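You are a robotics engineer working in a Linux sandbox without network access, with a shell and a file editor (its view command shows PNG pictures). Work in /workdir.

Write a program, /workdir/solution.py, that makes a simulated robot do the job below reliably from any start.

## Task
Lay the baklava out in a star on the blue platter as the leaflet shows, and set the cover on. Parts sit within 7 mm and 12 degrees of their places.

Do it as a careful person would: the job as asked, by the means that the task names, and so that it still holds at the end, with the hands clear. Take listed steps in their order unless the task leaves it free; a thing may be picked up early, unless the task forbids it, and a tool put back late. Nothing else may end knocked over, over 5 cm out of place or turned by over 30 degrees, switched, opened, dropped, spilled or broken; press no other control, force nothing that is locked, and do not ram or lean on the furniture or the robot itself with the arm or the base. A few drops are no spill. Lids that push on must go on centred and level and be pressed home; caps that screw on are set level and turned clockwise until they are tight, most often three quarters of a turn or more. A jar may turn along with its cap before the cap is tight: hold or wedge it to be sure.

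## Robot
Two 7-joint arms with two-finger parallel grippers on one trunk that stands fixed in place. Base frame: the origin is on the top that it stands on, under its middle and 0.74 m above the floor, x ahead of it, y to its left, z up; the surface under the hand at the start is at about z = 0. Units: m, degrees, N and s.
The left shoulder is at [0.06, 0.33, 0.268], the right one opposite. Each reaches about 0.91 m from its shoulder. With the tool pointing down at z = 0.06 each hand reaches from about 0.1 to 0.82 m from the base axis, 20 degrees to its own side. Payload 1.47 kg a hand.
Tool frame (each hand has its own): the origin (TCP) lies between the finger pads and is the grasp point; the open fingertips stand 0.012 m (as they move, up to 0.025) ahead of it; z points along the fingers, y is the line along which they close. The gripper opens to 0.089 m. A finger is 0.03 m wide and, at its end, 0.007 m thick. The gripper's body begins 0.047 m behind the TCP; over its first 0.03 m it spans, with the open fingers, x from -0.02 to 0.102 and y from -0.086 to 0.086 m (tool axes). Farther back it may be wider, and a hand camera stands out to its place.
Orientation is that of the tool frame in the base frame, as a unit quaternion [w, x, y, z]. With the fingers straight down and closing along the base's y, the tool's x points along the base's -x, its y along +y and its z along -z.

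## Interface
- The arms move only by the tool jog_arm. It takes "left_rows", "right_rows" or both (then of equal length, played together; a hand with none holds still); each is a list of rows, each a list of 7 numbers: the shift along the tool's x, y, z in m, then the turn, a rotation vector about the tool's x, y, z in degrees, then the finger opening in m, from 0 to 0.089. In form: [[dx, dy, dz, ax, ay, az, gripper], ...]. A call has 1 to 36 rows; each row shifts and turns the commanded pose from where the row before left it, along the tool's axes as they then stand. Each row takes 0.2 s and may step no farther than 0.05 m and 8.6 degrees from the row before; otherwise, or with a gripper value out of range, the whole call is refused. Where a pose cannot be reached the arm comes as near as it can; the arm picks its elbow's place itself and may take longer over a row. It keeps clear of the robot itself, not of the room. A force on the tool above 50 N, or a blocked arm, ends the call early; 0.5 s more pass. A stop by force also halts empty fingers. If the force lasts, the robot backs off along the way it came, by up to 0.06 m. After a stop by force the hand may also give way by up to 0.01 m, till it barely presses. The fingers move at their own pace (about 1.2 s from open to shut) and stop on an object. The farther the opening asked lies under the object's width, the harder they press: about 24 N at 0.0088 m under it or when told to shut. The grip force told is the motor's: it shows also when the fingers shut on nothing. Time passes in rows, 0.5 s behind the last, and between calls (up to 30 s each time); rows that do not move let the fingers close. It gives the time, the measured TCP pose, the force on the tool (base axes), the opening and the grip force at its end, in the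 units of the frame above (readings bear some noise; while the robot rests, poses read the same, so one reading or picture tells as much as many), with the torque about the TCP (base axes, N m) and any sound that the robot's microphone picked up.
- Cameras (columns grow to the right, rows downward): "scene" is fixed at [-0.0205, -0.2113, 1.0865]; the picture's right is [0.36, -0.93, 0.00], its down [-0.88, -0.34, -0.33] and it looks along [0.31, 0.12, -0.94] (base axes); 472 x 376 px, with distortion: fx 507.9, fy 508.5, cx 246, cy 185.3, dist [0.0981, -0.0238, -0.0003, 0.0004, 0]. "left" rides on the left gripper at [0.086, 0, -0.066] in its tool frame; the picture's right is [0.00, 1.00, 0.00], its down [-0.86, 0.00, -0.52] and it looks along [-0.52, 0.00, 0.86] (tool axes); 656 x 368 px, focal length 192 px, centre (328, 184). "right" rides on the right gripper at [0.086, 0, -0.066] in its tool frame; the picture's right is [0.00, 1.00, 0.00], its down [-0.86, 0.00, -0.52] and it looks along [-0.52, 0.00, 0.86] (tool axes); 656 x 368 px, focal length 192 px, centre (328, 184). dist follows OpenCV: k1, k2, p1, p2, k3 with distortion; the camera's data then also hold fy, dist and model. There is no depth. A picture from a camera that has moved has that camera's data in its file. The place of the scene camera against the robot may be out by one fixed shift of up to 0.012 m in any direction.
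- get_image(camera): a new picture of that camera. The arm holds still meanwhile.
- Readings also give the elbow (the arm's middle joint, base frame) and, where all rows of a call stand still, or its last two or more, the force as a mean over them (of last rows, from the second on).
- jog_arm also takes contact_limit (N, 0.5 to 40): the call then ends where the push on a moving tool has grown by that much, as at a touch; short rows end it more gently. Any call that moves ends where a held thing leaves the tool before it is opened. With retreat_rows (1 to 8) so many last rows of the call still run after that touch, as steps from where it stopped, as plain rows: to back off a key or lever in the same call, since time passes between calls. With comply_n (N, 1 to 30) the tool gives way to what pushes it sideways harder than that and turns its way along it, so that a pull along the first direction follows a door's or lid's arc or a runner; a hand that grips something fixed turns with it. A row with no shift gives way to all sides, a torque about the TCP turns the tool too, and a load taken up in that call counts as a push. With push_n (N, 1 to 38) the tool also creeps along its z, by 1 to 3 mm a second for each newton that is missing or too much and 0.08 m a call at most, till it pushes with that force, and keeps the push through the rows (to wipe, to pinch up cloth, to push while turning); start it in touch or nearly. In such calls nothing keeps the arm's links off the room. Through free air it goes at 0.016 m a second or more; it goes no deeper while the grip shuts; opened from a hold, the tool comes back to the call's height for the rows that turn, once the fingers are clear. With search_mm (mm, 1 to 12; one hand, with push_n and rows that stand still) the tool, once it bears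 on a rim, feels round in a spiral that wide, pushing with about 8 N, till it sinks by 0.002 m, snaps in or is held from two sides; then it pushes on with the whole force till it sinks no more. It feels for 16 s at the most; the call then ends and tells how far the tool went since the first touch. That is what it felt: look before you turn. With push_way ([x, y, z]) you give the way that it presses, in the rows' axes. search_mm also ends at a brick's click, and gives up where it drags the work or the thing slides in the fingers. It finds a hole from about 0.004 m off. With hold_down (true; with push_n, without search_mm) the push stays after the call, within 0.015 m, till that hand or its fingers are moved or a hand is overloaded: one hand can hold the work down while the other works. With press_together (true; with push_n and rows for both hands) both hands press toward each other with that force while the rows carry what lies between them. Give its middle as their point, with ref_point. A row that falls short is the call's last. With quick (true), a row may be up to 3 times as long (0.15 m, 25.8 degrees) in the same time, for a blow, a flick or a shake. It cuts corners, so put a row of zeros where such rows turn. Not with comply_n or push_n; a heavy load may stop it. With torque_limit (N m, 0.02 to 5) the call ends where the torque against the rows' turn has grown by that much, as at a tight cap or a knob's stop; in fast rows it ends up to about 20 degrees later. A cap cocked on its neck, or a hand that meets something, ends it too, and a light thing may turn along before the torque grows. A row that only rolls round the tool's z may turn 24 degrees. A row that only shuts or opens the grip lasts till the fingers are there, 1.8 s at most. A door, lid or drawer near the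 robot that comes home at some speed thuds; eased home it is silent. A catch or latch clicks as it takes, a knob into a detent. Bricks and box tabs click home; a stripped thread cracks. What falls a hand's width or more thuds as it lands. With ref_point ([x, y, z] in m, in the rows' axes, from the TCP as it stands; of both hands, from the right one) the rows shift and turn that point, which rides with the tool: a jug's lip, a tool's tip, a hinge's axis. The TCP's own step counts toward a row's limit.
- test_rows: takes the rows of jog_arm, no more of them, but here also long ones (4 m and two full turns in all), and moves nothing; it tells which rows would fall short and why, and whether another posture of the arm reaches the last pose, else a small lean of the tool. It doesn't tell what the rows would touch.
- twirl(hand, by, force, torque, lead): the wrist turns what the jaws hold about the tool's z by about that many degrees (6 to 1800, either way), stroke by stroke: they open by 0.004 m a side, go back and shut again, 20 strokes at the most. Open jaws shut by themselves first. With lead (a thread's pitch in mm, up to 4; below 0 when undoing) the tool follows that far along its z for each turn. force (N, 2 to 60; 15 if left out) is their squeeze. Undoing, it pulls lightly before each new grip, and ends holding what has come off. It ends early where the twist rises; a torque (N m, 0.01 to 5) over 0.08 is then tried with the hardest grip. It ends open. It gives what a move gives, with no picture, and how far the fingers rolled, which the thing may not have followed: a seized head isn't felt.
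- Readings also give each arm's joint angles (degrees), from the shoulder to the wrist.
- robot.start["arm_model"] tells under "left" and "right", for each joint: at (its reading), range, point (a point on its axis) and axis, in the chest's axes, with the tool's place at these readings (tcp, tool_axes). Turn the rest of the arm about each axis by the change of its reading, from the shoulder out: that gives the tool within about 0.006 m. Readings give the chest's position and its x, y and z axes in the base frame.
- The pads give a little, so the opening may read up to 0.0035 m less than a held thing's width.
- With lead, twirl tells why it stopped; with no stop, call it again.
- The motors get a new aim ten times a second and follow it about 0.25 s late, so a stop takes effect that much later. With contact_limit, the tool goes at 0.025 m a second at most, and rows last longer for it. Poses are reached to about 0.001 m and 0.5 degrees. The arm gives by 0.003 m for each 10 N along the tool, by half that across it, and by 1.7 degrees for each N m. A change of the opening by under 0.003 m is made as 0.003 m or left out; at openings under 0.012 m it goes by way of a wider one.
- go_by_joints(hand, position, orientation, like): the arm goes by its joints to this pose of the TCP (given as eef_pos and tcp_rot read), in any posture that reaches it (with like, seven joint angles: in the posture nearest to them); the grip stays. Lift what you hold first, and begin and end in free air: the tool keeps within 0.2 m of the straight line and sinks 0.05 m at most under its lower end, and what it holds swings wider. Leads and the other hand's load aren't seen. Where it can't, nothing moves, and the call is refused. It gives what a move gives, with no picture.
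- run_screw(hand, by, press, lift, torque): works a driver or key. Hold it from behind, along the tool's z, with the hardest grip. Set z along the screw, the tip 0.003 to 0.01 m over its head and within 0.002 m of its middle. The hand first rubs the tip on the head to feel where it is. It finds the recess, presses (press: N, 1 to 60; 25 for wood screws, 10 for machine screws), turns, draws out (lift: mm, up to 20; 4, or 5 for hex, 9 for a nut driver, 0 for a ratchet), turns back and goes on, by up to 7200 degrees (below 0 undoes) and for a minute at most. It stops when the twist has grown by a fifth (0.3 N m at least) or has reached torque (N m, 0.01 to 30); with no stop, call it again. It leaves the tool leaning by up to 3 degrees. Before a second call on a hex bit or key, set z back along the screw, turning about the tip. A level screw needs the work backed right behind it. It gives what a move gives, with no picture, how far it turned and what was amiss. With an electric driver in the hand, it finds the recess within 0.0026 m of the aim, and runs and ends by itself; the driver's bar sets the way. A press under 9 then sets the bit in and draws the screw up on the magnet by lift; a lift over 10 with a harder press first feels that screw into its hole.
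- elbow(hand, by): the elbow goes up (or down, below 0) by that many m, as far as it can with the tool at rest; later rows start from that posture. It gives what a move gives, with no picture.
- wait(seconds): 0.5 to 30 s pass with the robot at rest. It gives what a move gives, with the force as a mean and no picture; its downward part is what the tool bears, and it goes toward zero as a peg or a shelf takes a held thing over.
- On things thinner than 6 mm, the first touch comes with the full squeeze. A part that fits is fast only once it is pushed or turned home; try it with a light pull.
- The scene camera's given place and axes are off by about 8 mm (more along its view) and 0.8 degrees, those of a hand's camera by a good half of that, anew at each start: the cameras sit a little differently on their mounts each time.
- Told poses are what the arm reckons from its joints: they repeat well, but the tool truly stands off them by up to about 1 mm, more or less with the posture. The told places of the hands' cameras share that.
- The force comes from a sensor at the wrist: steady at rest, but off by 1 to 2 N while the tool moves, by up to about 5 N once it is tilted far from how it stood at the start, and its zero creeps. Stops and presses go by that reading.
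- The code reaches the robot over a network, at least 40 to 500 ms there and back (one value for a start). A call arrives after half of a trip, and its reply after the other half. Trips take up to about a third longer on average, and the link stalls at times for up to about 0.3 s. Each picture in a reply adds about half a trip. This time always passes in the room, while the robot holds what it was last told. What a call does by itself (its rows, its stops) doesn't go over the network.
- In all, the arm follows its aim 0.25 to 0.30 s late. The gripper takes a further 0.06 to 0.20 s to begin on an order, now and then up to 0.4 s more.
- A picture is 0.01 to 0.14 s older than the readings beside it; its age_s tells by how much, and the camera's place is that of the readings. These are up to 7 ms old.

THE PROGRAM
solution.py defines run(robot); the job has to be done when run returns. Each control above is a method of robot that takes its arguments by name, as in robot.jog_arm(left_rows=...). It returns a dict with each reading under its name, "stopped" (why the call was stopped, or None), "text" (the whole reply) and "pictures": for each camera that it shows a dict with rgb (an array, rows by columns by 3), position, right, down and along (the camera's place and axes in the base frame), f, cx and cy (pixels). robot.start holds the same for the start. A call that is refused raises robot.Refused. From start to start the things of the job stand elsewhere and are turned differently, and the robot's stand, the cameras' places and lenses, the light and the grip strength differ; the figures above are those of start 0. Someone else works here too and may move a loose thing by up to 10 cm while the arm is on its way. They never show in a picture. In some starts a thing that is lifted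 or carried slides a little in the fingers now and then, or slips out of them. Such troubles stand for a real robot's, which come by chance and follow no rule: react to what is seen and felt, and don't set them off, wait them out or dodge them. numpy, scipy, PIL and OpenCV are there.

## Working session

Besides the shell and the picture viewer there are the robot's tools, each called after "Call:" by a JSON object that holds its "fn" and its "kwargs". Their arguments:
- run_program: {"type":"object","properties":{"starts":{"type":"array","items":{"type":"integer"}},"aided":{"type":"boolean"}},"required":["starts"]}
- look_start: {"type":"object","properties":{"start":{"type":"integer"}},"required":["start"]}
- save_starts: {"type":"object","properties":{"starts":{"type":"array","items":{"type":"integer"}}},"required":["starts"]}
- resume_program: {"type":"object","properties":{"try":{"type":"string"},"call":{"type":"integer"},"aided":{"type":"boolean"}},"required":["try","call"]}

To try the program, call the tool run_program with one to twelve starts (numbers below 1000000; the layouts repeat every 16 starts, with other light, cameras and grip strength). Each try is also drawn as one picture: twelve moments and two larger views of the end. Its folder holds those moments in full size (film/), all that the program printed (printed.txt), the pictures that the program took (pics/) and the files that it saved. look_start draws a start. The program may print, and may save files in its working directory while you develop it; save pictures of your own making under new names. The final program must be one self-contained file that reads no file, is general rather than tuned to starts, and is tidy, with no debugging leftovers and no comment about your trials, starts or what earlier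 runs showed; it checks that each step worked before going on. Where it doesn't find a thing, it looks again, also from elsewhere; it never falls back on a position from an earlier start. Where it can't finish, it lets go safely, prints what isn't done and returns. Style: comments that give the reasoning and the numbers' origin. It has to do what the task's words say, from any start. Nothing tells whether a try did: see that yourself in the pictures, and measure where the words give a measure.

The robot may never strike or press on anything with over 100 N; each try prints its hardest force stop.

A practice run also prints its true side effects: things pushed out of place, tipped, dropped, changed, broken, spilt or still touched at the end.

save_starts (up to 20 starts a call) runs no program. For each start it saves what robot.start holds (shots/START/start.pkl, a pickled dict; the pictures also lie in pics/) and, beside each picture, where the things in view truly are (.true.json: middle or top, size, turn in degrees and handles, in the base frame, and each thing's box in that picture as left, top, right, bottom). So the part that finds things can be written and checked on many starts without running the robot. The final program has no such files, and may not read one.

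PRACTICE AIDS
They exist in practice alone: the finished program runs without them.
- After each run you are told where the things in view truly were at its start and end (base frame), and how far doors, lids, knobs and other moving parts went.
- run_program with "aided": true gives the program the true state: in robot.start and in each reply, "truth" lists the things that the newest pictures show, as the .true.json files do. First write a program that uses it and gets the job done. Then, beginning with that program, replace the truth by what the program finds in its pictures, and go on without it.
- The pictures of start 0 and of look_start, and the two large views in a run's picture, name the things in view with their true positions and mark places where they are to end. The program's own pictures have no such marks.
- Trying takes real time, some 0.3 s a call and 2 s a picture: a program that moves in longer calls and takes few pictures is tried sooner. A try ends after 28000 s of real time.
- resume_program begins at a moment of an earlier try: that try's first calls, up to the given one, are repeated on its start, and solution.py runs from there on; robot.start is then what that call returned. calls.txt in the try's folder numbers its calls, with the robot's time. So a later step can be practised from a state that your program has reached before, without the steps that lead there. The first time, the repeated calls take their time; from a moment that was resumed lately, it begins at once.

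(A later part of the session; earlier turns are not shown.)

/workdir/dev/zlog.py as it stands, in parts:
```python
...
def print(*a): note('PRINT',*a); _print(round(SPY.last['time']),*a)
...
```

Call:
{"fn": "run_program", "kwargs": {"starts": [20,21,22,23,24,25,26,27,28,29,30,31]}}

```text
start 20: the program ran to its end; ended at 528 s after 343 calls; force stops 0; side effects: none; picture: runs/030_start20/film.png
truly, at the start (base frame, m): six-sided platter middle [0.296, -0.189, 0.009], turned -87.0 degrees; pistachio baklava middle [0.178, 0.224, 0.017], turned -55.0 degrees; pistachio baklava middle [0.185, 0.145, 0.017], turned -55.0 degrees; pistachio baklava middle [0.192, 0.067, 0.017], turned -55.0 degrees; pistachio baklava middle [0.245, 0.23, 0.017], turned -55.0 degrees; pistachio baklava middle [0.253, 0.152, 0.017], turned -55.0 degrees; pistachio baklava middle [0.26, 0.073, 0.017], turned -55.0 degrees; walnut baklava middle [0.313, 0.237, 0.017], turned -55.0 degrees; chocolate baklava middle [0.381, 0.243, 0.017], turned -55.0 degrees; walnut baklava middle [0.32, 0.158, 0.017], turned -55.0 degrees; chocolate baklava middle [0.388, 0.164, 0.017], turned -55.0 degrees; walnut baklava middle [0.328, 0.079, 0.017], turned -55.0 degrees; chocolate baklava middle [0.395, 0.086, 0.017], turned -55.0 degrees; platter cover middle [0.257, -0.547, 0.042], turned 91.0 degrees; leaflet middle [0.578, -0.104, 0.133], turned -94.0 degrees; tea tin middle [0.59, 0.295, 0.058], turned -79.0 degrees
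truly, at the end (base frame, m): six-sided platter middle [0.296, -0.189, 0.009], turned -87.0 degrees; pistachio baklava middle [0.274, -0.235, 0.02], turned -117.0 degrees; pistachio baklava middle [0.269, -0.149, 0.02], turned -57.0 degrees; pistachio baklava middle [0.246, -0.193, 0.02], turned 2.0 degrees; pistachio baklava middle [0.344, -0.189, 0.02], turned 3.0 degrees; pistachio baklava middle [0.317, -0.146, 0.02], turned -117.0 degrees; pistachio baklava middle [0.321, -0.23, 0.02], turned -57.0 degrees; walnut baklava middle [0.297, -0.275, 0.02], turned 3.0 degrees; chocolate baklava middle [0.372, -0.227, 0.02], turned -117.0 degrees; walnut baklava middle [0.22, -0.149, 0.02], turned -117.0 degrees; chocolate baklava middle [0.222, -0.233, 0.02], turned -57.0 degrees; walnut baklava middle [0.367, -0.144, 0.02], turned -57.0 degrees; chocolate baklava middle [0.292, -0.104, 0.02], turned 3.0 degrees; platter cover middle [0.296, -0.189, 0.049], turned 93.0 degrees; bag of walnuts middle [0.57, 0.57, 0.095], turned -102.0 degrees; bridge bar middle [0.405, 0.73, 0.005], turned -86.0 degrees
The star is laid out and the cover is on.

start 21: the program ran to its end; ended at 553 s after 349 calls; force stops 0; side effects: none; picture: runs/030_start21/film.png
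truly, at the start (base frame, m): six-sided platter middle [0.35, -0.169, 0.009], turned -87.0 degrees; pistachio baklava middle [0.23, 0.259, 0.017], turned -64.0 degrees; pistachio baklava middle [0.224, 0.18, 0.017], turned -64.0 degrees; pistachio baklava middle [0.218, 0.101, 0.017], turned -64.0 degrees; pistachio baklava middle [0.298, 0.254, 0.017], turned -64.0 degrees; pistachio baklava middle [0.292, 0.175, 0.017], turned -64.0 degrees; pistachio baklava middle [0.286, 0.096, 0.017], turned -64.0 degrees; walnut baklava middle [0.366, 0.249, 0.017], turned -64.0 degrees; chocolate baklava middle [0.433, 0.243, 0.017], turned -64.0 degrees; walnut baklava middle [0.36, 0.17, 0.017], turned -64.0 degrees; chocolate baklava middle [0.427, 0.165, 0.017], turned -64.0 degrees; walnut baklava middle [0.354, 0.091, 0.017], turned -64.0 degrees; chocolate baklava middle [0.421, 0.086, 0.017], turned -64.0 degrees; platter cover middle [0.284, -0.574, 0.042], turned -171.0 degrees; baklava tray middle [0.326, 0.172, 0.006], turned -94.0 degrees; tea tin middle [0.59, 0.295, 0.058], turned -79.0 degrees
truly, at the end (base frame, m): six-sided platter middle [0.35, -0.169, 0.009], turned -87.0 degrees; pistachio baklava middle [0.396, -0.167, 0.02], turned -176.0 degrees; pistachio baklava middle [0.326, -0.214, 0.02], turned -117.0 degrees; pistachio baklava middle [0.372, -0.126, 0.02], turned -116.0 degrees; pistachio baklava middle [0.323, -0.129, 0.02], turned -59.0 degrees; pistachio baklava middle [0.301, -0.172, 0.02], turned 3.0 degrees; pistachio baklava middle [0.377, -0.211, 0.02], turned -57.0 degrees; walnut baklava middle [0.355, -0.255, 0.02], turned 3.0 degrees; chocolate baklava middle [0.344, -0.084, 0.02], turned 3.0 degrees; walnut baklava middle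 [0.274, -0.131, 0.02], turned -116.0 degrees; chocolate baklava middle [0.279, -0.218, 0.02], turned -56.0 degrees; walnut baklava middle [0.421, -0.123, 0.02], turned -57.0 degrees; chocolate baklava middle [0.427, -0.208, 0.02], turned -117.0 degrees; platter cover middle [0.349, -0.17, 0.049], turned -147.0 degrees; bag of walnuts middle [0.57, 0.57, 0.095], turned -102.0 degrees; bridge bar middle [0.405, 0.73, 0.005], turned -86.0 degrees
The star is laid out and the cover is on.

start 22: the program ran to its end; ended at 773 s after 376 calls; force stops 0; side effects: none; picture: runs/030_start22/film.png
truly, at the start (base frame, m): six-sided platter middle [0.318, -0.165, 0.009], turned -83.0 degrees; pistachio baklava middle [0.202, 0.265, 0.017], turned -67.0 degrees; pistachio baklava middle [0.193, 0.186, 0.017], turned -67.0 degrees; pistachio baklava middle [0.183, 0.108, 0.017], turned -67.0 degrees; pistachio baklava middle [0.269, 0.257, 0.017], turned -67.0 degrees; pistachio baklava middle [0.26, 0.178, 0.017], turned -67.0 degrees; pistachio baklava middle [0.251, 0.1, 0.017], turned -67.0 degrees; walnut baklava middle [0.337, 0.249, 0.017], turned -67.0 degrees; chocolate baklava middle [0.405, 0.24, 0.017], turned -67.0 degrees; walnut baklava middle [0.328, 0.17, 0.017], turned -67.0 degrees; chocolate baklava middle [0.395, 0.162, 0.017], turned -67.0 degrees; walnut baklava middle [0.318, 0.092, 0.017], turned -67.0 degrees; chocolate baklava middle [0.386, 0.084, 0.017], turned -67.0 degrees; platter cover middle [0.265, -0.493, 0.042], turned 108.0 degrees; leaflet middle [0.603, -0.097, 0.133], turned -96.0 degrees; tea tin middle [0.59, 0.295, 0.058], turned -79.0 degrees
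truly, at the end (base frame, m): six-sided platter middle [0.318, -0.165, 0.009], turned -83.0 degrees; pistachio baklava middle [0.368, -0.158, 0.02], turned -173.0 degrees; pistachio baklava middle [0.299, -0.209, 0.02], turned -113.0 degrees; pistachio baklava middle [0.339, -0.119, 0.02], turned -113.0 degrees; pistachio baklava middle [0.289, -0.125, 0.02], turned -53.0 degrees; pistachio baklava middle [0.271, -0.17, 0.02], turned 7.0 degrees; pistachio baklava middle [0.349, -0.204, 0.02], turned -53.0 degrees; walnut baklava middle [0.33, -0.249, 0.02], turned 7.0 degrees; chocolate baklava middle [0.399, -0.199, 0.02], turned -113.0 degrees; walnut baklava middle [0.386, -0.112, 0.02], turned -53.0 degrees; chocolate baklava middle [0.307, -0.08, 0.02], turned 7.0 degrees; walnut baklava middle [0.241, -0.131, 0.02], turned -113.0 degrees; chocolate baklava middle [0.251, -0.217, 0.02], turned -52.0 degrees; platter cover middle [0.32, -0.164, 0.049], turned 97.0 degrees; bridge bar middle [0.405, 0.73, 0.005], turned -86.0 degrees; leaflet middle [0.603, -0.097, 0.133], turned -96.0 degrees
Looking again: a walnut piece is not where it was.
The star is laid out and the cover is on.

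start 23: the program ran to its end; ended at 676 s after 359 calls; force stops 0; side effects: none; picture: runs/030_start23/film.png
truly, at the start (base frame, m): six-sided platter middle [0.3, -0.173, 0.009], turned -100.0 degrees; pistachio baklava middle [0.212, 0.253, 0.017], turned -61.0 degrees; pistachio baklava middle [0.21, 0.174, 0.017], turned -61.0 degrees; pistachio baklava middle [0.209, 0.095, 0.017], turned -61.0 degrees; pistachio baklava middle [0.28, 0.252, 0.017], turned -61.0 degrees; pistachio baklava middle [0.278, 0.173, 0.017], turned -61.0 degrees; pistachio baklava middle [0.277, 0.094, 0.017], turned -61.0 degrees; walnut baklava middle [0.348, 0.25, 0.017], turned -61.0 degrees; chocolate baklava middle [0.416, 0.249, 0.017], turned -61.0 degrees; walnut baklava middle [0.346, 0.171, 0.017], turned -61.0 degrees; chocolate baklava middle [0.414, 0.17, 0.017], turned -61.0 degrees; walnut baklava middle [0.345, 0.092, 0.017], turned -61.0 degrees; chocolate baklava middle [0.413, 0.091, 0.017], turned -61.0 degrees; platter cover middle [0.307, -0.499, 0.042], turned 70.0 degrees; tea tin middle [0.59, 0.295, 0.058], turned -79.0 degrees; baklava tray middle [0.312, 0.172, 0.006], turned -91.0 degrees
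truly, at the end (base frame, m): six-sided platter middle [0.3, -0.173, 0.009], turned -100.0 degrees; pistachio baklava middle [0.269, -0.213, 0.02], turned -129.0 degrees; pistachio baklava middle [0.348, -0.183, 0.02], turned -10.0 degrees; pistachio baklava middle [0.252, -0.168, 0.02], turned -10.0 degrees; pistachio baklava middle [0.282, -0.128, 0.02], turned -70.0 degrees; pistachio baklava middle [0.333, -0.137, 0.02], turned -129.0 degrees; pistachio baklava middle [0.316, -0.219, 0.02], turned -70.0 degrees; walnut baklava middle [0.284, -0.258, 0.02], turned -9.0 degrees; chocolate baklava middle [0.366, -0.227, 0.02], turned -130.0 degrees; walnut baklava middle [0.235, -0.118, 0.02], turned -130.0 degrees; chocolate baklava middle [0.313, -0.088, 0.02], turned -9.0 degrees; walnut baklava middle [0.378, -0.143, 0.02], turned -70.0 degrees; chocolate baklava middle [0.22, -0.203, 0.02], turned -69.0 degrees; platter cover middle [0.3, -0.174, 0.049], turned 81.0 degrees; bag of walnuts middle [0.57, 0.57, 0.095], turned -102.0 degrees; bridge bar middle [0.405, 0.73, 0.005], turned -86.0 degrees
Looking again: a chocolate piece is not where it was.
The star is laid out and the cover is on.

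start 24: the program ran to its end; ended at 740 s after 446 calls; force stops 0; side effects: none; picture: runs/030_start24/film.png
truly, at the start (base frame, m): six-sided platter middle [0.212, -0.076, 0.009], turned 90.0 degrees; pistachio baklava middle [0.184, 0.325, 0.017], turned -64.0 degrees; pistachio baklava middle [0.178, 0.246, 0.017], turned -64.0 degrees; pistachio baklava middle [0.172, 0.167, 0.017], turned -64.0 degrees; pistachio baklava middle [0.251, 0.32, 0.017], turned -64.0 degrees; pistachio baklava middle [0.245, 0.241, 0.017], turned -64.0 degrees; pistachio baklava middle [0.239, 0.162, 0.017], turned -64.0 degrees; walnut baklava middle [0.319, 0.315, 0.017], turned -64.0 degrees; chocolate baklava middle [0.387, 0.309, 0.017], turned -64.0 degrees; walnut baklava middle [0.313, 0.236, 0.017], turned -64.0 degrees; chocolate baklava middle [0.381, 0.231, 0.017], turned -64.0 degrees; walnut baklava middle [0.307, 0.157, 0.017], turned -64.0 degrees; chocolate baklava middle [0.375, 0.152, 0.017], turned -64.0 degrees; platter cover middle [0.308, -0.423, 0.042], turned -18.0 degrees; leaflet middle [0.592, -0.062, 0.133], turned -93.0 degrees; baklava tray middle [0.279, 0.238, 0.006], turned -94.0 degrees
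truly, at the end (base frame, m): six-sided platter middle [0.212, -0.076, 0.009], turned 90.0 degrees; pistachio baklava middle [0.185, -0.12, 0.02], turned -120.0 degrees; pistachio baklava middle [0.261, -0.076, 0.02], turned 0.0 degrees; pistachio baklava middle [0.235, -0.033, 0.02], turned -120.0 degrees; pistachio baklava middle [0.187, -0.034, 0.02], turned -61.0 degrees; pistachio baklava middle [0.163, -0.074, 0.02], turned 0.0 degrees; pistachio baklava middle [0.235, -0.119, 0.02], turned -60.0 degrees; walnut baklava middle [0.137, -0.033, 0.02], turned -120.0 degrees; chocolate baklava middle [0.138, -0.119, 0.02], turned -60.0 degrees; walnut baklava middle [0.213, -0.162, 0.02], turned 0.0 degrees; chocolate baklava middle [0.212, 0.01, 0.02], turned -1.0 degrees; walnut baklava middle [0.285, -0.033, 0.02], turned -60.0 degrees; chocolate baklava middle [0.287, -0.118, 0.02], turned -120.0 degrees; platter cover middle [0.213, -0.076, 0.049], turned -30.0 degrees; bag of walnuts middle [0.57, 0.67, 0.095], turned -102.0 degrees; tea tin middle [0.59, 0.395, 0.058], turned -79.0 degrees
Looking again: the load slipped out of the fingers.
Looking again: the cover is not where it was.
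The star is laid out and the cover is on.

start 25: the program ran to its end; ended at 696 s after 357 calls; force stops 0; side effects: none; picture: runs/030_start25/film.png
truly, at the start (base frame, m): six-sided platter middle [0.356, -0.162, 0.009], turned -88.0 degrees; pistachio baklava middle [0.184, 0.24, 0.017], turned -47.0 degrees; pistachio baklava middle [0.202, 0.163, 0.017], turned -47.0 degrees; pistachio baklava middle [0.22, 0.086, 0.017], turned -47.0 degrees; pistachio baklava middle [0.25, 0.256, 0.017], turned -47.0 degrees; pistachio baklava middle [0.268, 0.179, 0.017], turned -47.0 degrees; pistachio baklava middle [0.286, 0.102, 0.017], turned -47.0 degrees; walnut baklava middle [0.316, 0.271, 0.017], turned -47.0 degrees; chocolate baklava middle [0.382, 0.287, 0.017], turned -47.0 degrees; walnut baklava middle [0.334, 0.194, 0.017], turned -47.0 degrees; chocolate baklava middle [0.4, 0.21, 0.017], turned -47.0 degrees; walnut baklava middle [0.352, 0.117, 0.017], turned -47.0 degrees; chocolate baklava middle [0.419, 0.133, 0.017], turned -47.0 degrees; platter cover middle [0.235, -0.537, 0.042], turned 106.0 degrees; leaflet middle [0.602, -0.176, 0.133], turned -91.0 degrees; tea tin middle [0.59, 0.295, 0.058], turned -79.0 degrees
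truly, at the end (base frame, m): six-sided platter middle [0.356, -0.162, 0.009], turned -88.0 degrees; pistachio baklava middle [0.333, -0.208, 0.02], turned -118.0 degrees; pistachio baklava middle [0.329, -0.121, 0.02], turned -58.0 degrees; pistachio baklava middle [0.304, -0.165, 0.02], turned 1.0 degrees; pistachio baklava middle [0.406, -0.162, 0.02], turned -178.0 degrees; pistachio baklava middle [0.376, -0.119, 0.02], turned -118.0 degrees; pistachio baklava middle [0.38, -0.203, 0.02], turned -58.0 degrees; walnut baklava middle [0.357, -0.248, 0.02], turned 2.0 degrees; chocolate baklava middle [0.431, -0.202, 0.02], turned -117.0 degrees; walnut baklava middle [0.28, -0.12, 0.02], turned -118.0 degrees; chocolate baklava middle [0.282, -0.206, 0.02], turned -58.0 degrees; walnut baklava middle [0.426, -0.118, 0.02], turned -58.0 degrees; chocolate baklava middle [0.353, -0.077, 0.02], turned 2.0 degrees; platter cover middle [0.355, -0.162, 0.049], turned 92.0 degrees; bag of walnuts middle [0.57, 0.57, 0.095], turned -102.0 degrees; bridge bar middle [0.405, 0.73, 0.005], turned -86.0 degrees
The star is laid out and the cover is on.

start 26: the program ran to its end; ended at 621 s after 395 calls; force stops 0; side effects: none; picture: runs/030_start26/film.png
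truly, at the start (base frame, m): six-sided platter middle [0.291, -0.194, 0.009], turned -67.0 degrees; pistachio baklava middle [0.177, 0.243, 0.017], turned -60.0 degrees; pistachio baklava middle [0.176, 0.164, 0.017], turned -60.0 degrees; pistachio baklava middle [0.175, 0.085, 0.017], turned -60.0 degrees; pistachio baklava middle [0.245, 0.242, 0.017], turned -60.0 degrees; pistachio baklava middle [0.244, 0.163, 0.017], turned -60.0 degrees; pistachio baklava middle [0.243, 0.084, 0.017], turned -60.0 degrees; walnut baklava middle [0.313, 0.242, 0.017], turned -60.0 degrees; chocolate baklava middle [0.381, 0.241, 0.017], turned -60.0 degrees; walnut baklava middle [0.312, 0.163, 0.017], turned -60.0 degrees; chocolate baklava middle [0.38, 0.162, 0.017], turned -60.0 degrees; walnut baklava middle [0.311, 0.084, 0.017], turned -60.0 degrees; chocolate baklava middle [0.379, 0.083, 0.017], turned -60.0 degrees; platter cover middle [0.264, -0.549, 0.042], turned 152.0 degrees; tea tin middle [0.59, 0.295, 0.058], turned -79.0 degrees; leaflet middle [0.592, -0.17, 0.133], turned -86.0 degrees
truly, at the end (base frame, m): six-sided platter middle [0.291, -0.194, 0.009], turned -67.0 degrees; pistachio baklava middle [0.337, -0.174, 0.02], turned 23.0 degrees; pistachio baklava middle [0.251, -0.162, 0.02], turned -37.0 degrees; pistachio baklava middle [0.331, -0.224, 0.02], turned -37.0 degrees; pistachio baklava middle [0.284, -0.242, 0.02], turned -97.0 degrees; pistachio baklava middle [0.247, -0.212, 0.02], turned 23.0 degrees; pistachio baklava middle [0.298, -0.146, 0.02], turned -97.0 degrees; walnut baklava middle [0.325, -0.272, 0.02], turned 23.0 degrees; chocolate baklava middle [0.24, -0.262, 0.02], turned -37.0 degrees; walnut baklava middle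 [0.207, -0.182, 0.02], turned -97.0 degrees; chocolate baklava middle [0.377, -0.203, 0.02], turned -97.0 degrees; walnut baklava middle [0.344, -0.125, 0.02], turned -37.0 degrees; chocolate baklava middle [0.257, -0.115, 0.02], turned 24.0 degrees; platter cover middle [0.291, -0.194, 0.049], turned 173.0 degrees; bridge bar middle [0.405, 0.73, 0.005], turned -86.0 degrees; mill crank middle [0.251, 0.749, 0.022], turned -96.0 degrees
Looking again: the load slipped out of the fingers.
Looking again: a chocolate piece is not where it was.
The star is laid out and the cover is on.

start 27: the program ran to its end; ended at 732 s after 413 calls; force stops 0; side effects: none; picture: runs/030_start27/film.png
truly, at the start (base frame, m): six-sided platter middle [0.343, -0.17, 0.009], turned -86.0 degrees; pistachio baklava middle [0.204, 0.229, 0.017], turned -55.0 degrees; pistachio baklava middle [0.211, 0.15, 0.017], turned -55.0 degrees; pistachio baklava middle [0.217, 0.072, 0.017], turned -55.0 degrees; pistachio baklava middle [0.271, 0.235, 0.017], turned -55.0 degrees; pistachio baklava middle [0.278, 0.156, 0.017], turned -55.0 degrees; pistachio baklava middle [0.285, 0.078, 0.017], turned -55.0 degrees; walnut baklava middle [0.339, 0.241, 0.017], turned -55.0 degrees; chocolate baklava middle [0.407, 0.247, 0.017], turned -55.0 degrees; walnut baklava middle [0.346, 0.162, 0.017], turned -55.0 degrees; chocolate baklava middle [0.414, 0.168, 0.017], turned -55.0 degrees; walnut baklava middle [0.353, 0.084, 0.017], turned -55.0 degrees; chocolate baklava middle [0.421, 0.09, 0.017], turned -55.0 degrees; platter cover middle [0.282, -0.513, 0.042], turned -140.0 degrees; leaflet middle [0.597, -0.089, 0.133], turned -92.0 degrees; tea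 tin middle [0.59, 0.295, 0.058], turned -79.0 degrees
truly, at the end (base frame, m): six-sided platter middle [0.343, -0.17, 0.009], turned -86.0 degrees; pistachio baklava middle [0.322, -0.213, 0.02], turned -116.0 degrees; pistachio baklava middle [0.315, -0.13, 0.02], turned -56.0 degrees; pistachio baklava middle [0.294, -0.175, 0.02], turned 4.0 degrees; pistachio baklava middle [0.391, -0.166, 0.02], turned 4.0 degrees; pistachio baklava middle [0.364, -0.125, 0.02], turned -116.0 degrees; pistachio baklava middle [0.374, -0.211, 0.02], turned -55.0 degrees; walnut baklava middle [0.267, -0.132, 0.02], turned -116.0 degrees; chocolate baklava middle [0.337, -0.084, 0.02], turned 4.0 degrees; walnut baklava middle [0.349, -0.255, 0.02], turned 4.0 degrees; chocolate baklava middle [0.272, -0.216, 0.02], turned -56.0 degrees; walnut baklava middle [0.415, -0.122, 0.02], turned -56.0 degrees; chocolate baklava middle [0.422, -0.207, 0.02], turned -116.0 degrees; platter cover middle [0.343, -0.17, 0.049], turned -146.0 degrees; bag of walnuts middle [0.57, 0.57, 0.095], turned -102.0 degrees; bridge bar middle [0.405, 0.73, 0.005], turned -86.0 degrees
Looking again: the load slipped out of the fingers.
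Looking again: the load slipped out of the fingers.
The star is laid out and the cover is on.

start 28: the program ran to its end; ended at 631 s after 375 calls; force stops 0; side effects: none; picture: runs/030_start28/film.png
truly, at the start (base frame, m): six-sided platter middle [0.345, 0.032, 0.009], turned -87.0 degrees; pistachio baklava middle [0.173, 0.417, 0.017], turned -55.0 degrees; pistachio baklava middle [0.179, 0.339, 0.017], turned -55.0 degrees; pistachio baklava middle [0.186, 0.26, 0.017], turned -55.0 degrees; pistachio baklava middle [0.241, 0.423, 0.017], turned -55.0 degrees; pistachio baklava middle [0.247, 0.344, 0.017], turned -55.0 degrees; pistachio baklava middle [0.254, 0.265, 0.017], turned -55.0 degrees; walnut baklava middle [0.308, 0.428, 0.017], turned -55.0 degrees; chocolate baklava middle [0.376, 0.434, 0.017], turned -55.0 degrees; walnut baklava middle [0.315, 0.35, 0.017], turned -55.0 degrees; chocolate baklava middle [0.383, 0.355, 0.017], turned -55.0 degrees; walnut baklava middle [0.321, 0.271, 0.017], turned -55.0 degrees; chocolate baklava middle [0.389, 0.277, 0.017], turned -55.0 degrees; platter cover middle [0.289, -0.3, 0.042], turned 1.0 degrees; leaflet middle [0.606, 0.106, 0.133], turned -86.0 degrees; mill crank middle [0.251, 0.949, 0.022], turned -96.0 degrees
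truly, at the end (base frame, m): six-sided platter middle [0.345, 0.032, 0.009], turned -87.0 degrees; pistachio baklava middle [0.325, -0.014, 0.02], turned -117.0 degrees; pistachio baklava middle [0.395, 0.034, 0.02], turned -177.0 degrees; pistachio baklava middle [0.318, 0.072, 0.02], turned -57.0 degrees; pistachio baklava middle [0.295, 0.027, 0.02], turned 2.0 degrees; pistachio baklava middle [0.367, 0.077, 0.02], turned -117.0 degrees; pistachio baklava middle [0.37, -0.009, 0.02], turned -58.0 degrees; walnut baklava middle [0.349, -0.054, 0.02], turned 2.0 degrees; chocolate baklava middle [0.342, 0.117, 0.02], turned 3.0 degrees; walnut baklava middle [0.271, 0.071, 0.02], turned -117.0 degrees; chocolate baklava middle [0.423, -0.006, 0.02], turned -117.0 degrees; walnut baklava middle [0.418, 0.077, 0.02], turned -57.0 degrees; chocolate baklava middle [0.274, -0.015, 0.02], turned -57.0 degrees; platter cover middle [0.346, 0.032, 0.049], turned -27.0 degrees; tea tin middle [0.59, 0.495, 0.058], turned -79.0 degrees; leaflet middle [0.606, 0.106, 0.133], turned -86.0 degrees
Looking again: the load slipped out of the fingers.
The star is laid out and the cover is on.

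start 29: the program ran to its end; ended at 780 s after 398 calls; force stops 0; side effects: none; picture: runs/030_start29/film.png
truly, at the start (base frame, m): six-sided platter middle [0.32, -0.167, 0.009], turned -97.0 degrees; pistachio baklava middle [0.196, 0.167, 0.017], turned -49.0 degrees; pistachio baklava middle [0.211, 0.089, 0.017], turned -49.0 degrees; pistachio baklava middle [0.263, 0.18, 0.017], turned -49.0 degrees; pistachio baklava middle [0.278, 0.102, 0.017], turned -49.0 degrees; walnut baklava middle [0.315, 0.27, 0.017], turned -49.0 degrees; chocolate baklava middle [0.381, 0.283, 0.017], turned -49.0 degrees; walnut baklava middle [0.33, 0.192, 0.017], turned -49.0 degrees; chocolate baklava middle [0.396, 0.205, 0.017], turned -49.0 degrees; walnut baklava middle [0.345, 0.115, 0.017], turned -49.0 degrees; chocolate baklava middle [0.411, 0.128, 0.017], turned -49.0 degrees; platter cover middle [0.269, -0.483, 0.042], turned -90.0 degrees; tea tin middle [0.59, 0.295, 0.058], turned -79.0 degrees; leaflet middle [0.593, -0.256, 0.133], turned -90.0 degrees; baklava tray middle [0.296, 0.186, 0.006], turned -79.0 degrees; bag of walnuts middle [0.57, 0.57, 0.095], turned -102.0 degrees
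truly, at the end (base frame, m): six-sided platter middle [0.32, -0.167, 0.009], turned -97.0 degrees; pistachio baklava middle [0.372, -0.175, 0.02], turned 173.0 degrees; pistachio baklava middle [0.301, -0.123, 0.02], turned -68.0 degrees; pistachio baklava middle [0.271, -0.163, 0.02], turned -8.0 degrees; pistachio baklava middle [0.292, -0.206, 0.02], turned -127.0 degrees; pistachio baklava middle [0.35, -0.128, 0.02], turned -128.0 degrees; pistachio baklava middle [0.339, -0.212, 0.02], turned -68.0 degrees; walnut baklava middle [0.309, -0.253, 0.02], turned -8.0 degrees; chocolate baklava middle [0.39, -0.217, 0.02], turned -128.0 degrees; walnut baklava middle [0.253, -0.115, 0.02], turned -128.0 degrees; chocolate baklava middle [0.242, -0.199, 0.02], turned -68.0 degrees; walnut baklava middle [0.4, -0.135, 0.02], turned -68.0 degrees; chocolate baklava middle [0.331, -0.082, 0.02], turned -8.0 degrees; platter cover middle [0.322, -0.167, 0.049], turned -97.0 degrees; bag of walnuts middle [0.57, 0.57, 0.095], turned -102.0 degrees; bridge bar middle [0.405, 0.73, 0.005], turned -86.0 degrees
Looking again: the load slipped out of the fingers.
The star is laid out and the cover is on.

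start 30: the program ran to its end; ended at 609 s after 359 calls; force stops 0; side effects: none; picture: runs/030_start30/film.png
truly, at the start (base frame, m): six-sided platter middle [0.283, -0.103, 0.009], turned -89.0 degrees; pistachio baklava middle [0.183, 0.277, 0.017], turned -54.0 degrees; pistachio baklava middle [0.191, 0.198, 0.017], turned -54.0 degrees; pistachio baklava middle [0.199, 0.119, 0.017], turned -54.0 degrees; pistachio baklava middle [0.25, 0.284, 0.017], turned -54.0 degrees; pistachio baklava middle [0.259, 0.205, 0.017], turned -54.0 degrees; pistachio baklava middle [0.267, 0.127, 0.017], turned -54.0 degrees; walnut baklava middle [0.318, 0.291, 0.017], turned -54.0 degrees; chocolate baklava middle [0.385, 0.298, 0.017], turned -54.0 degrees; walnut baklava middle [0.326, 0.213, 0.017], turned -54.0 degrees; chocolate baklava middle [0.394, 0.22, 0.017], turned -54.0 degrees; walnut baklava middle [0.335, 0.134, 0.017], turned -54.0 degrees; chocolate baklava middle [0.402, 0.141, 0.017], turned -54.0 degrees; platter cover middle [0.299, -0.451, 0.042], turned -91.0 degrees; tea tin middle [0.59, 0.345, 0.058], turned -79.0 degrees; leaflet middle [0.616, -0.191, 0.133], turned -91.0 degrees
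truly, at the end (base frame, m): six-sided platter middle [0.283, -0.103, 0.009], turned -89.0 degrees; pistachio baklava middle [0.26, -0.146, 0.02], turned -118.0 degrees; pistachio baklava middle [0.334, -0.104, 0.02], turned 1.0 degrees; pistachio baklava middle [0.234, -0.105, 0.02], turned 1.0 degrees; pistachio baklava middle [0.258, -0.062, 0.02], turned -59.0 degrees; pistachio baklava middle [0.307, -0.06, 0.02], turned -118.0 degrees; pistachio baklava middle [0.309, -0.145, 0.02], turned -59.0 degrees; walnut baklava middle [0.207, -0.062, 0.02], turned -119.0 degrees; chocolate baklava middle [0.359, -0.143, 0.02], turned -119.0 degrees; walnut baklava middle [0.285, -0.189, 0.02], turned 1.0 degrees; chocolate baklava middle [0.21, -0.147, 0.02], turned -59.0 degrees; walnut baklava middle [0.355, -0.059, 0.02], turned -58.0 degrees; chocolate baklava middle [0.282, -0.018, 0.02], turned 1.0 degrees; platter cover middle [0.284, -0.103, 0.049], turned -89.0 degrees; bag of walnuts middle [0.57, 0.62, 0.095], turned -102.0 degrees; bridge bar middle [0.405, 0.78, 0.005], turned -86.0 degrees
Looking again: a pistachio piece is not where it was.
The star is laid out and the cover is on.

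start 31: the program ran to its end; ended at 578 s after 348 calls; force stops 0; side effects: none; picture: runs/030_start31/film.png
truly, at the start (base frame, m): six-sided platter middle [0.287, -0.161, 0.009], turned -94.0 degrees; pistachio baklava middle [0.192, 0.231, 0.017], turned -51.0 degrees; pistachio baklava middle [0.204, 0.153, 0.017], turned -51.0 degrees; pistachio baklava middle [0.216, 0.074, 0.017], turned -51.0 degrees; pistachio baklava middle [0.259, 0.241, 0.017], turned -51.0 degrees; pistachio baklava middle [0.271, 0.163, 0.017], turned -51.0 degrees; pistachio baklava middle [0.283, 0.085, 0.017], turned -51.0 degrees; walnut baklava middle [0.327, 0.251, 0.017], turned -51.0 degrees; chocolate baklava middle [0.394, 0.261, 0.017], turned -51.0 degrees; walnut baklava middle [0.338, 0.173, 0.017], turned -51.0 degrees; chocolate baklava middle [0.406, 0.183, 0.017], turned -51.0 degrees; walnut baklava middle [0.35, 0.095, 0.017], turned -51.0 degrees; chocolate baklava middle [0.418, 0.105, 0.017], turned -51.0 degrees; platter cover middle [0.348, -0.534, 0.042], turned -92.0 degrees; leaflet middle [0.588, -0.261, 0.133], turned -94.0 degrees; baklava tray middle [0.305, 0.168, 0.006], turned -81.0 degrees
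truly, at the end (base frame, m): six-sided platter middle [0.287, -0.161, 0.009], turned -94.0 degrees; pistachio baklava middle [0.261, -0.202, 0.02], turned -123.0 degrees; pistachio baklava middle [0.266, -0.116, 0.02], turned -64.0 degrees; pistachio baklava middle [0.238, -0.159, 0.02], turned -4.0 degrees; pistachio baklava middle [0.337, -0.164, 0.02], turned -4.0 degrees; pistachio baklava middle [0.315, -0.122, 0.02], turned -124.0 degrees; pistachio baklava middle [0.309, -0.206, 0.02], turned -64.0 degrees; walnut baklava middle [0.217, -0.113, 0.02], turned -124.0 degrees; chocolate baklava middle [0.293, -0.076, 0.02], turned -4.0 degrees; walnut baklava middle [0.281, -0.248, 0.02], turned -4.0 degrees; chocolate baklava middle [0.21, -0.198, 0.02], turned -64.0 degrees; walnut baklava middle [0.364, -0.125, 0.02], turned -64.0 degrees; chocolate baklava middle [0.359, -0.211, 0.02], turned -124.0 degrees; platter cover middle [0.287, -0.162, 0.049], turned -94.0 degrees; bag of walnuts middle [0.57, 0.57, 0.095], turned -102.0 degrees; leaflet middle [0.588, -0.261, 0.133], turned -94.0 degrees
The star is laid out and the cover is on.
```

```bash
cd /workdir/dev; cat > measure.py <<'EOF'
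import numpy as np,sys
# start | platter | 6 pistachio | walnut, chocolate alternating | cover  (mm, mm, degrees)
for line in open(sys.argv[1]):
    s,*v=map(float,line.split()); v=np.array(v).reshape(14,3); pl,P,cv=v[0],v[1:13],v[13]
    w=lambda a,p:(a+p/2)%p-p/2; d0=-90+w(pl[2]+90,60); kinds=list('pppppp'+'wc'*3); E=[]; used=set()
    for k,r,first,turn in(('p',49,30,0),('p',49,90,0),('w',84,0,90),('c',84,60,90)):
        for a in range(first,360,120):
            q=pl[:2]+r*np.array([np.cos(np.radians(d0+a)),np.sin(np.radians(d0+a))])
            d,i=min((np.linalg.norm(p[:2]-q),i) for i,p in enumerate(P) if kinds[i]==k); used.add(i); E.append((d,abs(w(P[i][2]-d0-a-turn,180))))
    E=np.array(E); print(int(s),len(used),'worst mm',E[:,0].max().round(1),'deg',E[:,1].max(),'| cover mm',np.linalg.norm(cv[:2]-pl[:2]).round(1),'deg',abs(w(cv[2]-pl[2],60)))
EOF
cat > r030.txt <<'EOF'
20 296 -189 -87 274 -235 -117 269 -149 -57 246 -193 2 344 -189 3 317 -146 -117 321 -230 -57 297 -275 3 372 -227 -117 220 -149 -117 222 -233 -57 367 -144 -57 292 -104 3 296 -189 93
21 350 -169 -87 396 -167 -176 326 -214 -117 372 -126 -116 323 -129 -59 301 -172 3 377 -211 -57 355 -255 3 344 -84 3 274 -131 -116 279 -218 -56 421 -123 -57 427 -208 -117 349 -170 -147
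22 318 -165 -83 368 -158 -173 299 -209 -113 339 -119 -113 289 -125 -53 271 -170 7 349 -204 -53 330 -249 7 399 -199 -113 386 -112 -53 307 -80 7 241 -131 -113 251 -217 -52 320 -164 97
23 300 -173 -100 269 -213 -129 348 -183 -10 252 -168 -10 282 -128 -70 333 -137 -129 316 -219 -70 284 -258 -9 366 -227 -130 235 -118 -130 313 -88 -9 378 -143 -70 220 -203 -69 300 -174 81
24 212 -76 90 185 -120 -120 261 -76 0 235 -33 -120 187 -34 -61 163 -74 0 235 -119 -60 137 -33 -120 138 -119 -60 213 -162 0 212 10 -1 285 -33 -60 287 -118 -120 213 -76 -30
25 356 -162 -88 333 -208 -118 329 -121 -58 304 -165 1 406 -162 -178 376 -119 -118 380 -203 -58 357 -248 2 431 -202 -117 280 -120 -118 282 -206 -58 426 -118 -58 353 -77 2 355 -162 92
26 291 -194 -67 337 -174 23 251 -162 -37 331 -224 -37 284 -242 -97 247 -212 23 298 -146 -97 325 -272 23 240 -262 -37 207 -182 -97 377 -203 -97 344 -125 -37 257 -115 24 291 -194 173
27 343 -170 -86 322 -213 -116 315 -130 -56 294 -175 4 391 -166 4 364 -125 -116 374 -211 -55 267 -132 -116 337 -84 4 349 -255 4 272 -216 -56 415 -122 -56 422 -207 -116 343 -170 -146
28 345 32 -87 325 -14 -117 395 34 -177 318 72 -57 295 27 2 367 77 -117 370 -9 -58 349 -54 2 342 117 3 271 71 -117 423 -6 -117 418 77 -57 274 -15 -57 346 32 -27
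29 320 -167 -97 372 -175 173 301 -123 -68 271 -163 -8 292 -206 -127 350 -128 -128 339 -212 -68 309 -253 -8 390 -217 -128 253 -115 -128 242 -199 -68 400 -135 -68 331 -82 -8 322 -167 -97
30 283 -103 -89 260 -146 -118 334 -104 1 234 -105 1 258 -62 -59 307 -60 -118 309 -145 -59 207 -62 -119 359 -143 -119 285 -189 1 210 -147 -59 355 -59 -58 282 -18 1 284 -103 -89
31 287 -161 -94 261 -202 -123 266 -116 -64 238 -159 -4 337 -164 -4 315 -122 -124 309 -206 -64 217 -113 -124 293 -76 -4 281 -248 -4 210 -198 -64 364 -125 -64 359 -211 -124 287 -162 -94
EOF
python measure.py r030.txt
python - <<'EOF'
import glob,cv2,numpy as np
ims=[]
for s in range(20,32):
    f=sorted(glob.glob(f'/workdir/runs/030_start{s}/pics/*right.png'))[-2]; im=cv2.imread(f)[20:340,150:510].copy(); cv2.putText(im,str(s),(5,22),0,0.8,(255,255,255),2); ims.append(im)
cv2.imwrite('/workdir/tmp/a.png',np.vstack([np.hstack(ims[i:i+4]) for i in(0,4,8)]))
EOF
```

```text
20 12 worst mm 4.0 deg 1.0 | cover mm 0.0 deg 0.0
21 12 worst mm 3.3 deg 2.0 | cover mm 1.4 deg 0.0
22 12 worst mm 3.9 deg 1.0 | cover mm 2.2 deg 0.0
23 12 worst mm 3.5 deg 1.0 | cover mm 1.0 deg 1.0
24 12 worst mm 2.9 deg 1.0 | cover mm 1.0 deg 0.0
25 12 worst mm 3.3 deg 1.0 | cover mm 1.0 deg 0.0
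26 12 worst mm 3.1 deg 1.0 | cover mm 0.0 deg 0.0
27 12 worst mm 3.6 deg 1.0 | cover mm 0.0 deg 0.0
28 12 worst mm 3.2 deg 1.0 | cover mm 1.0 deg 0.0
29 12 worst mm 3.9 deg 1.0 | cover mm 2.0 deg 0.0
30 12 worst mm 2.7 deg 1.0 | cover mm 1.0 deg 0.0
31 12 worst mm 3.8 deg 1.0 | cover mm 1.0 deg 0.0
```

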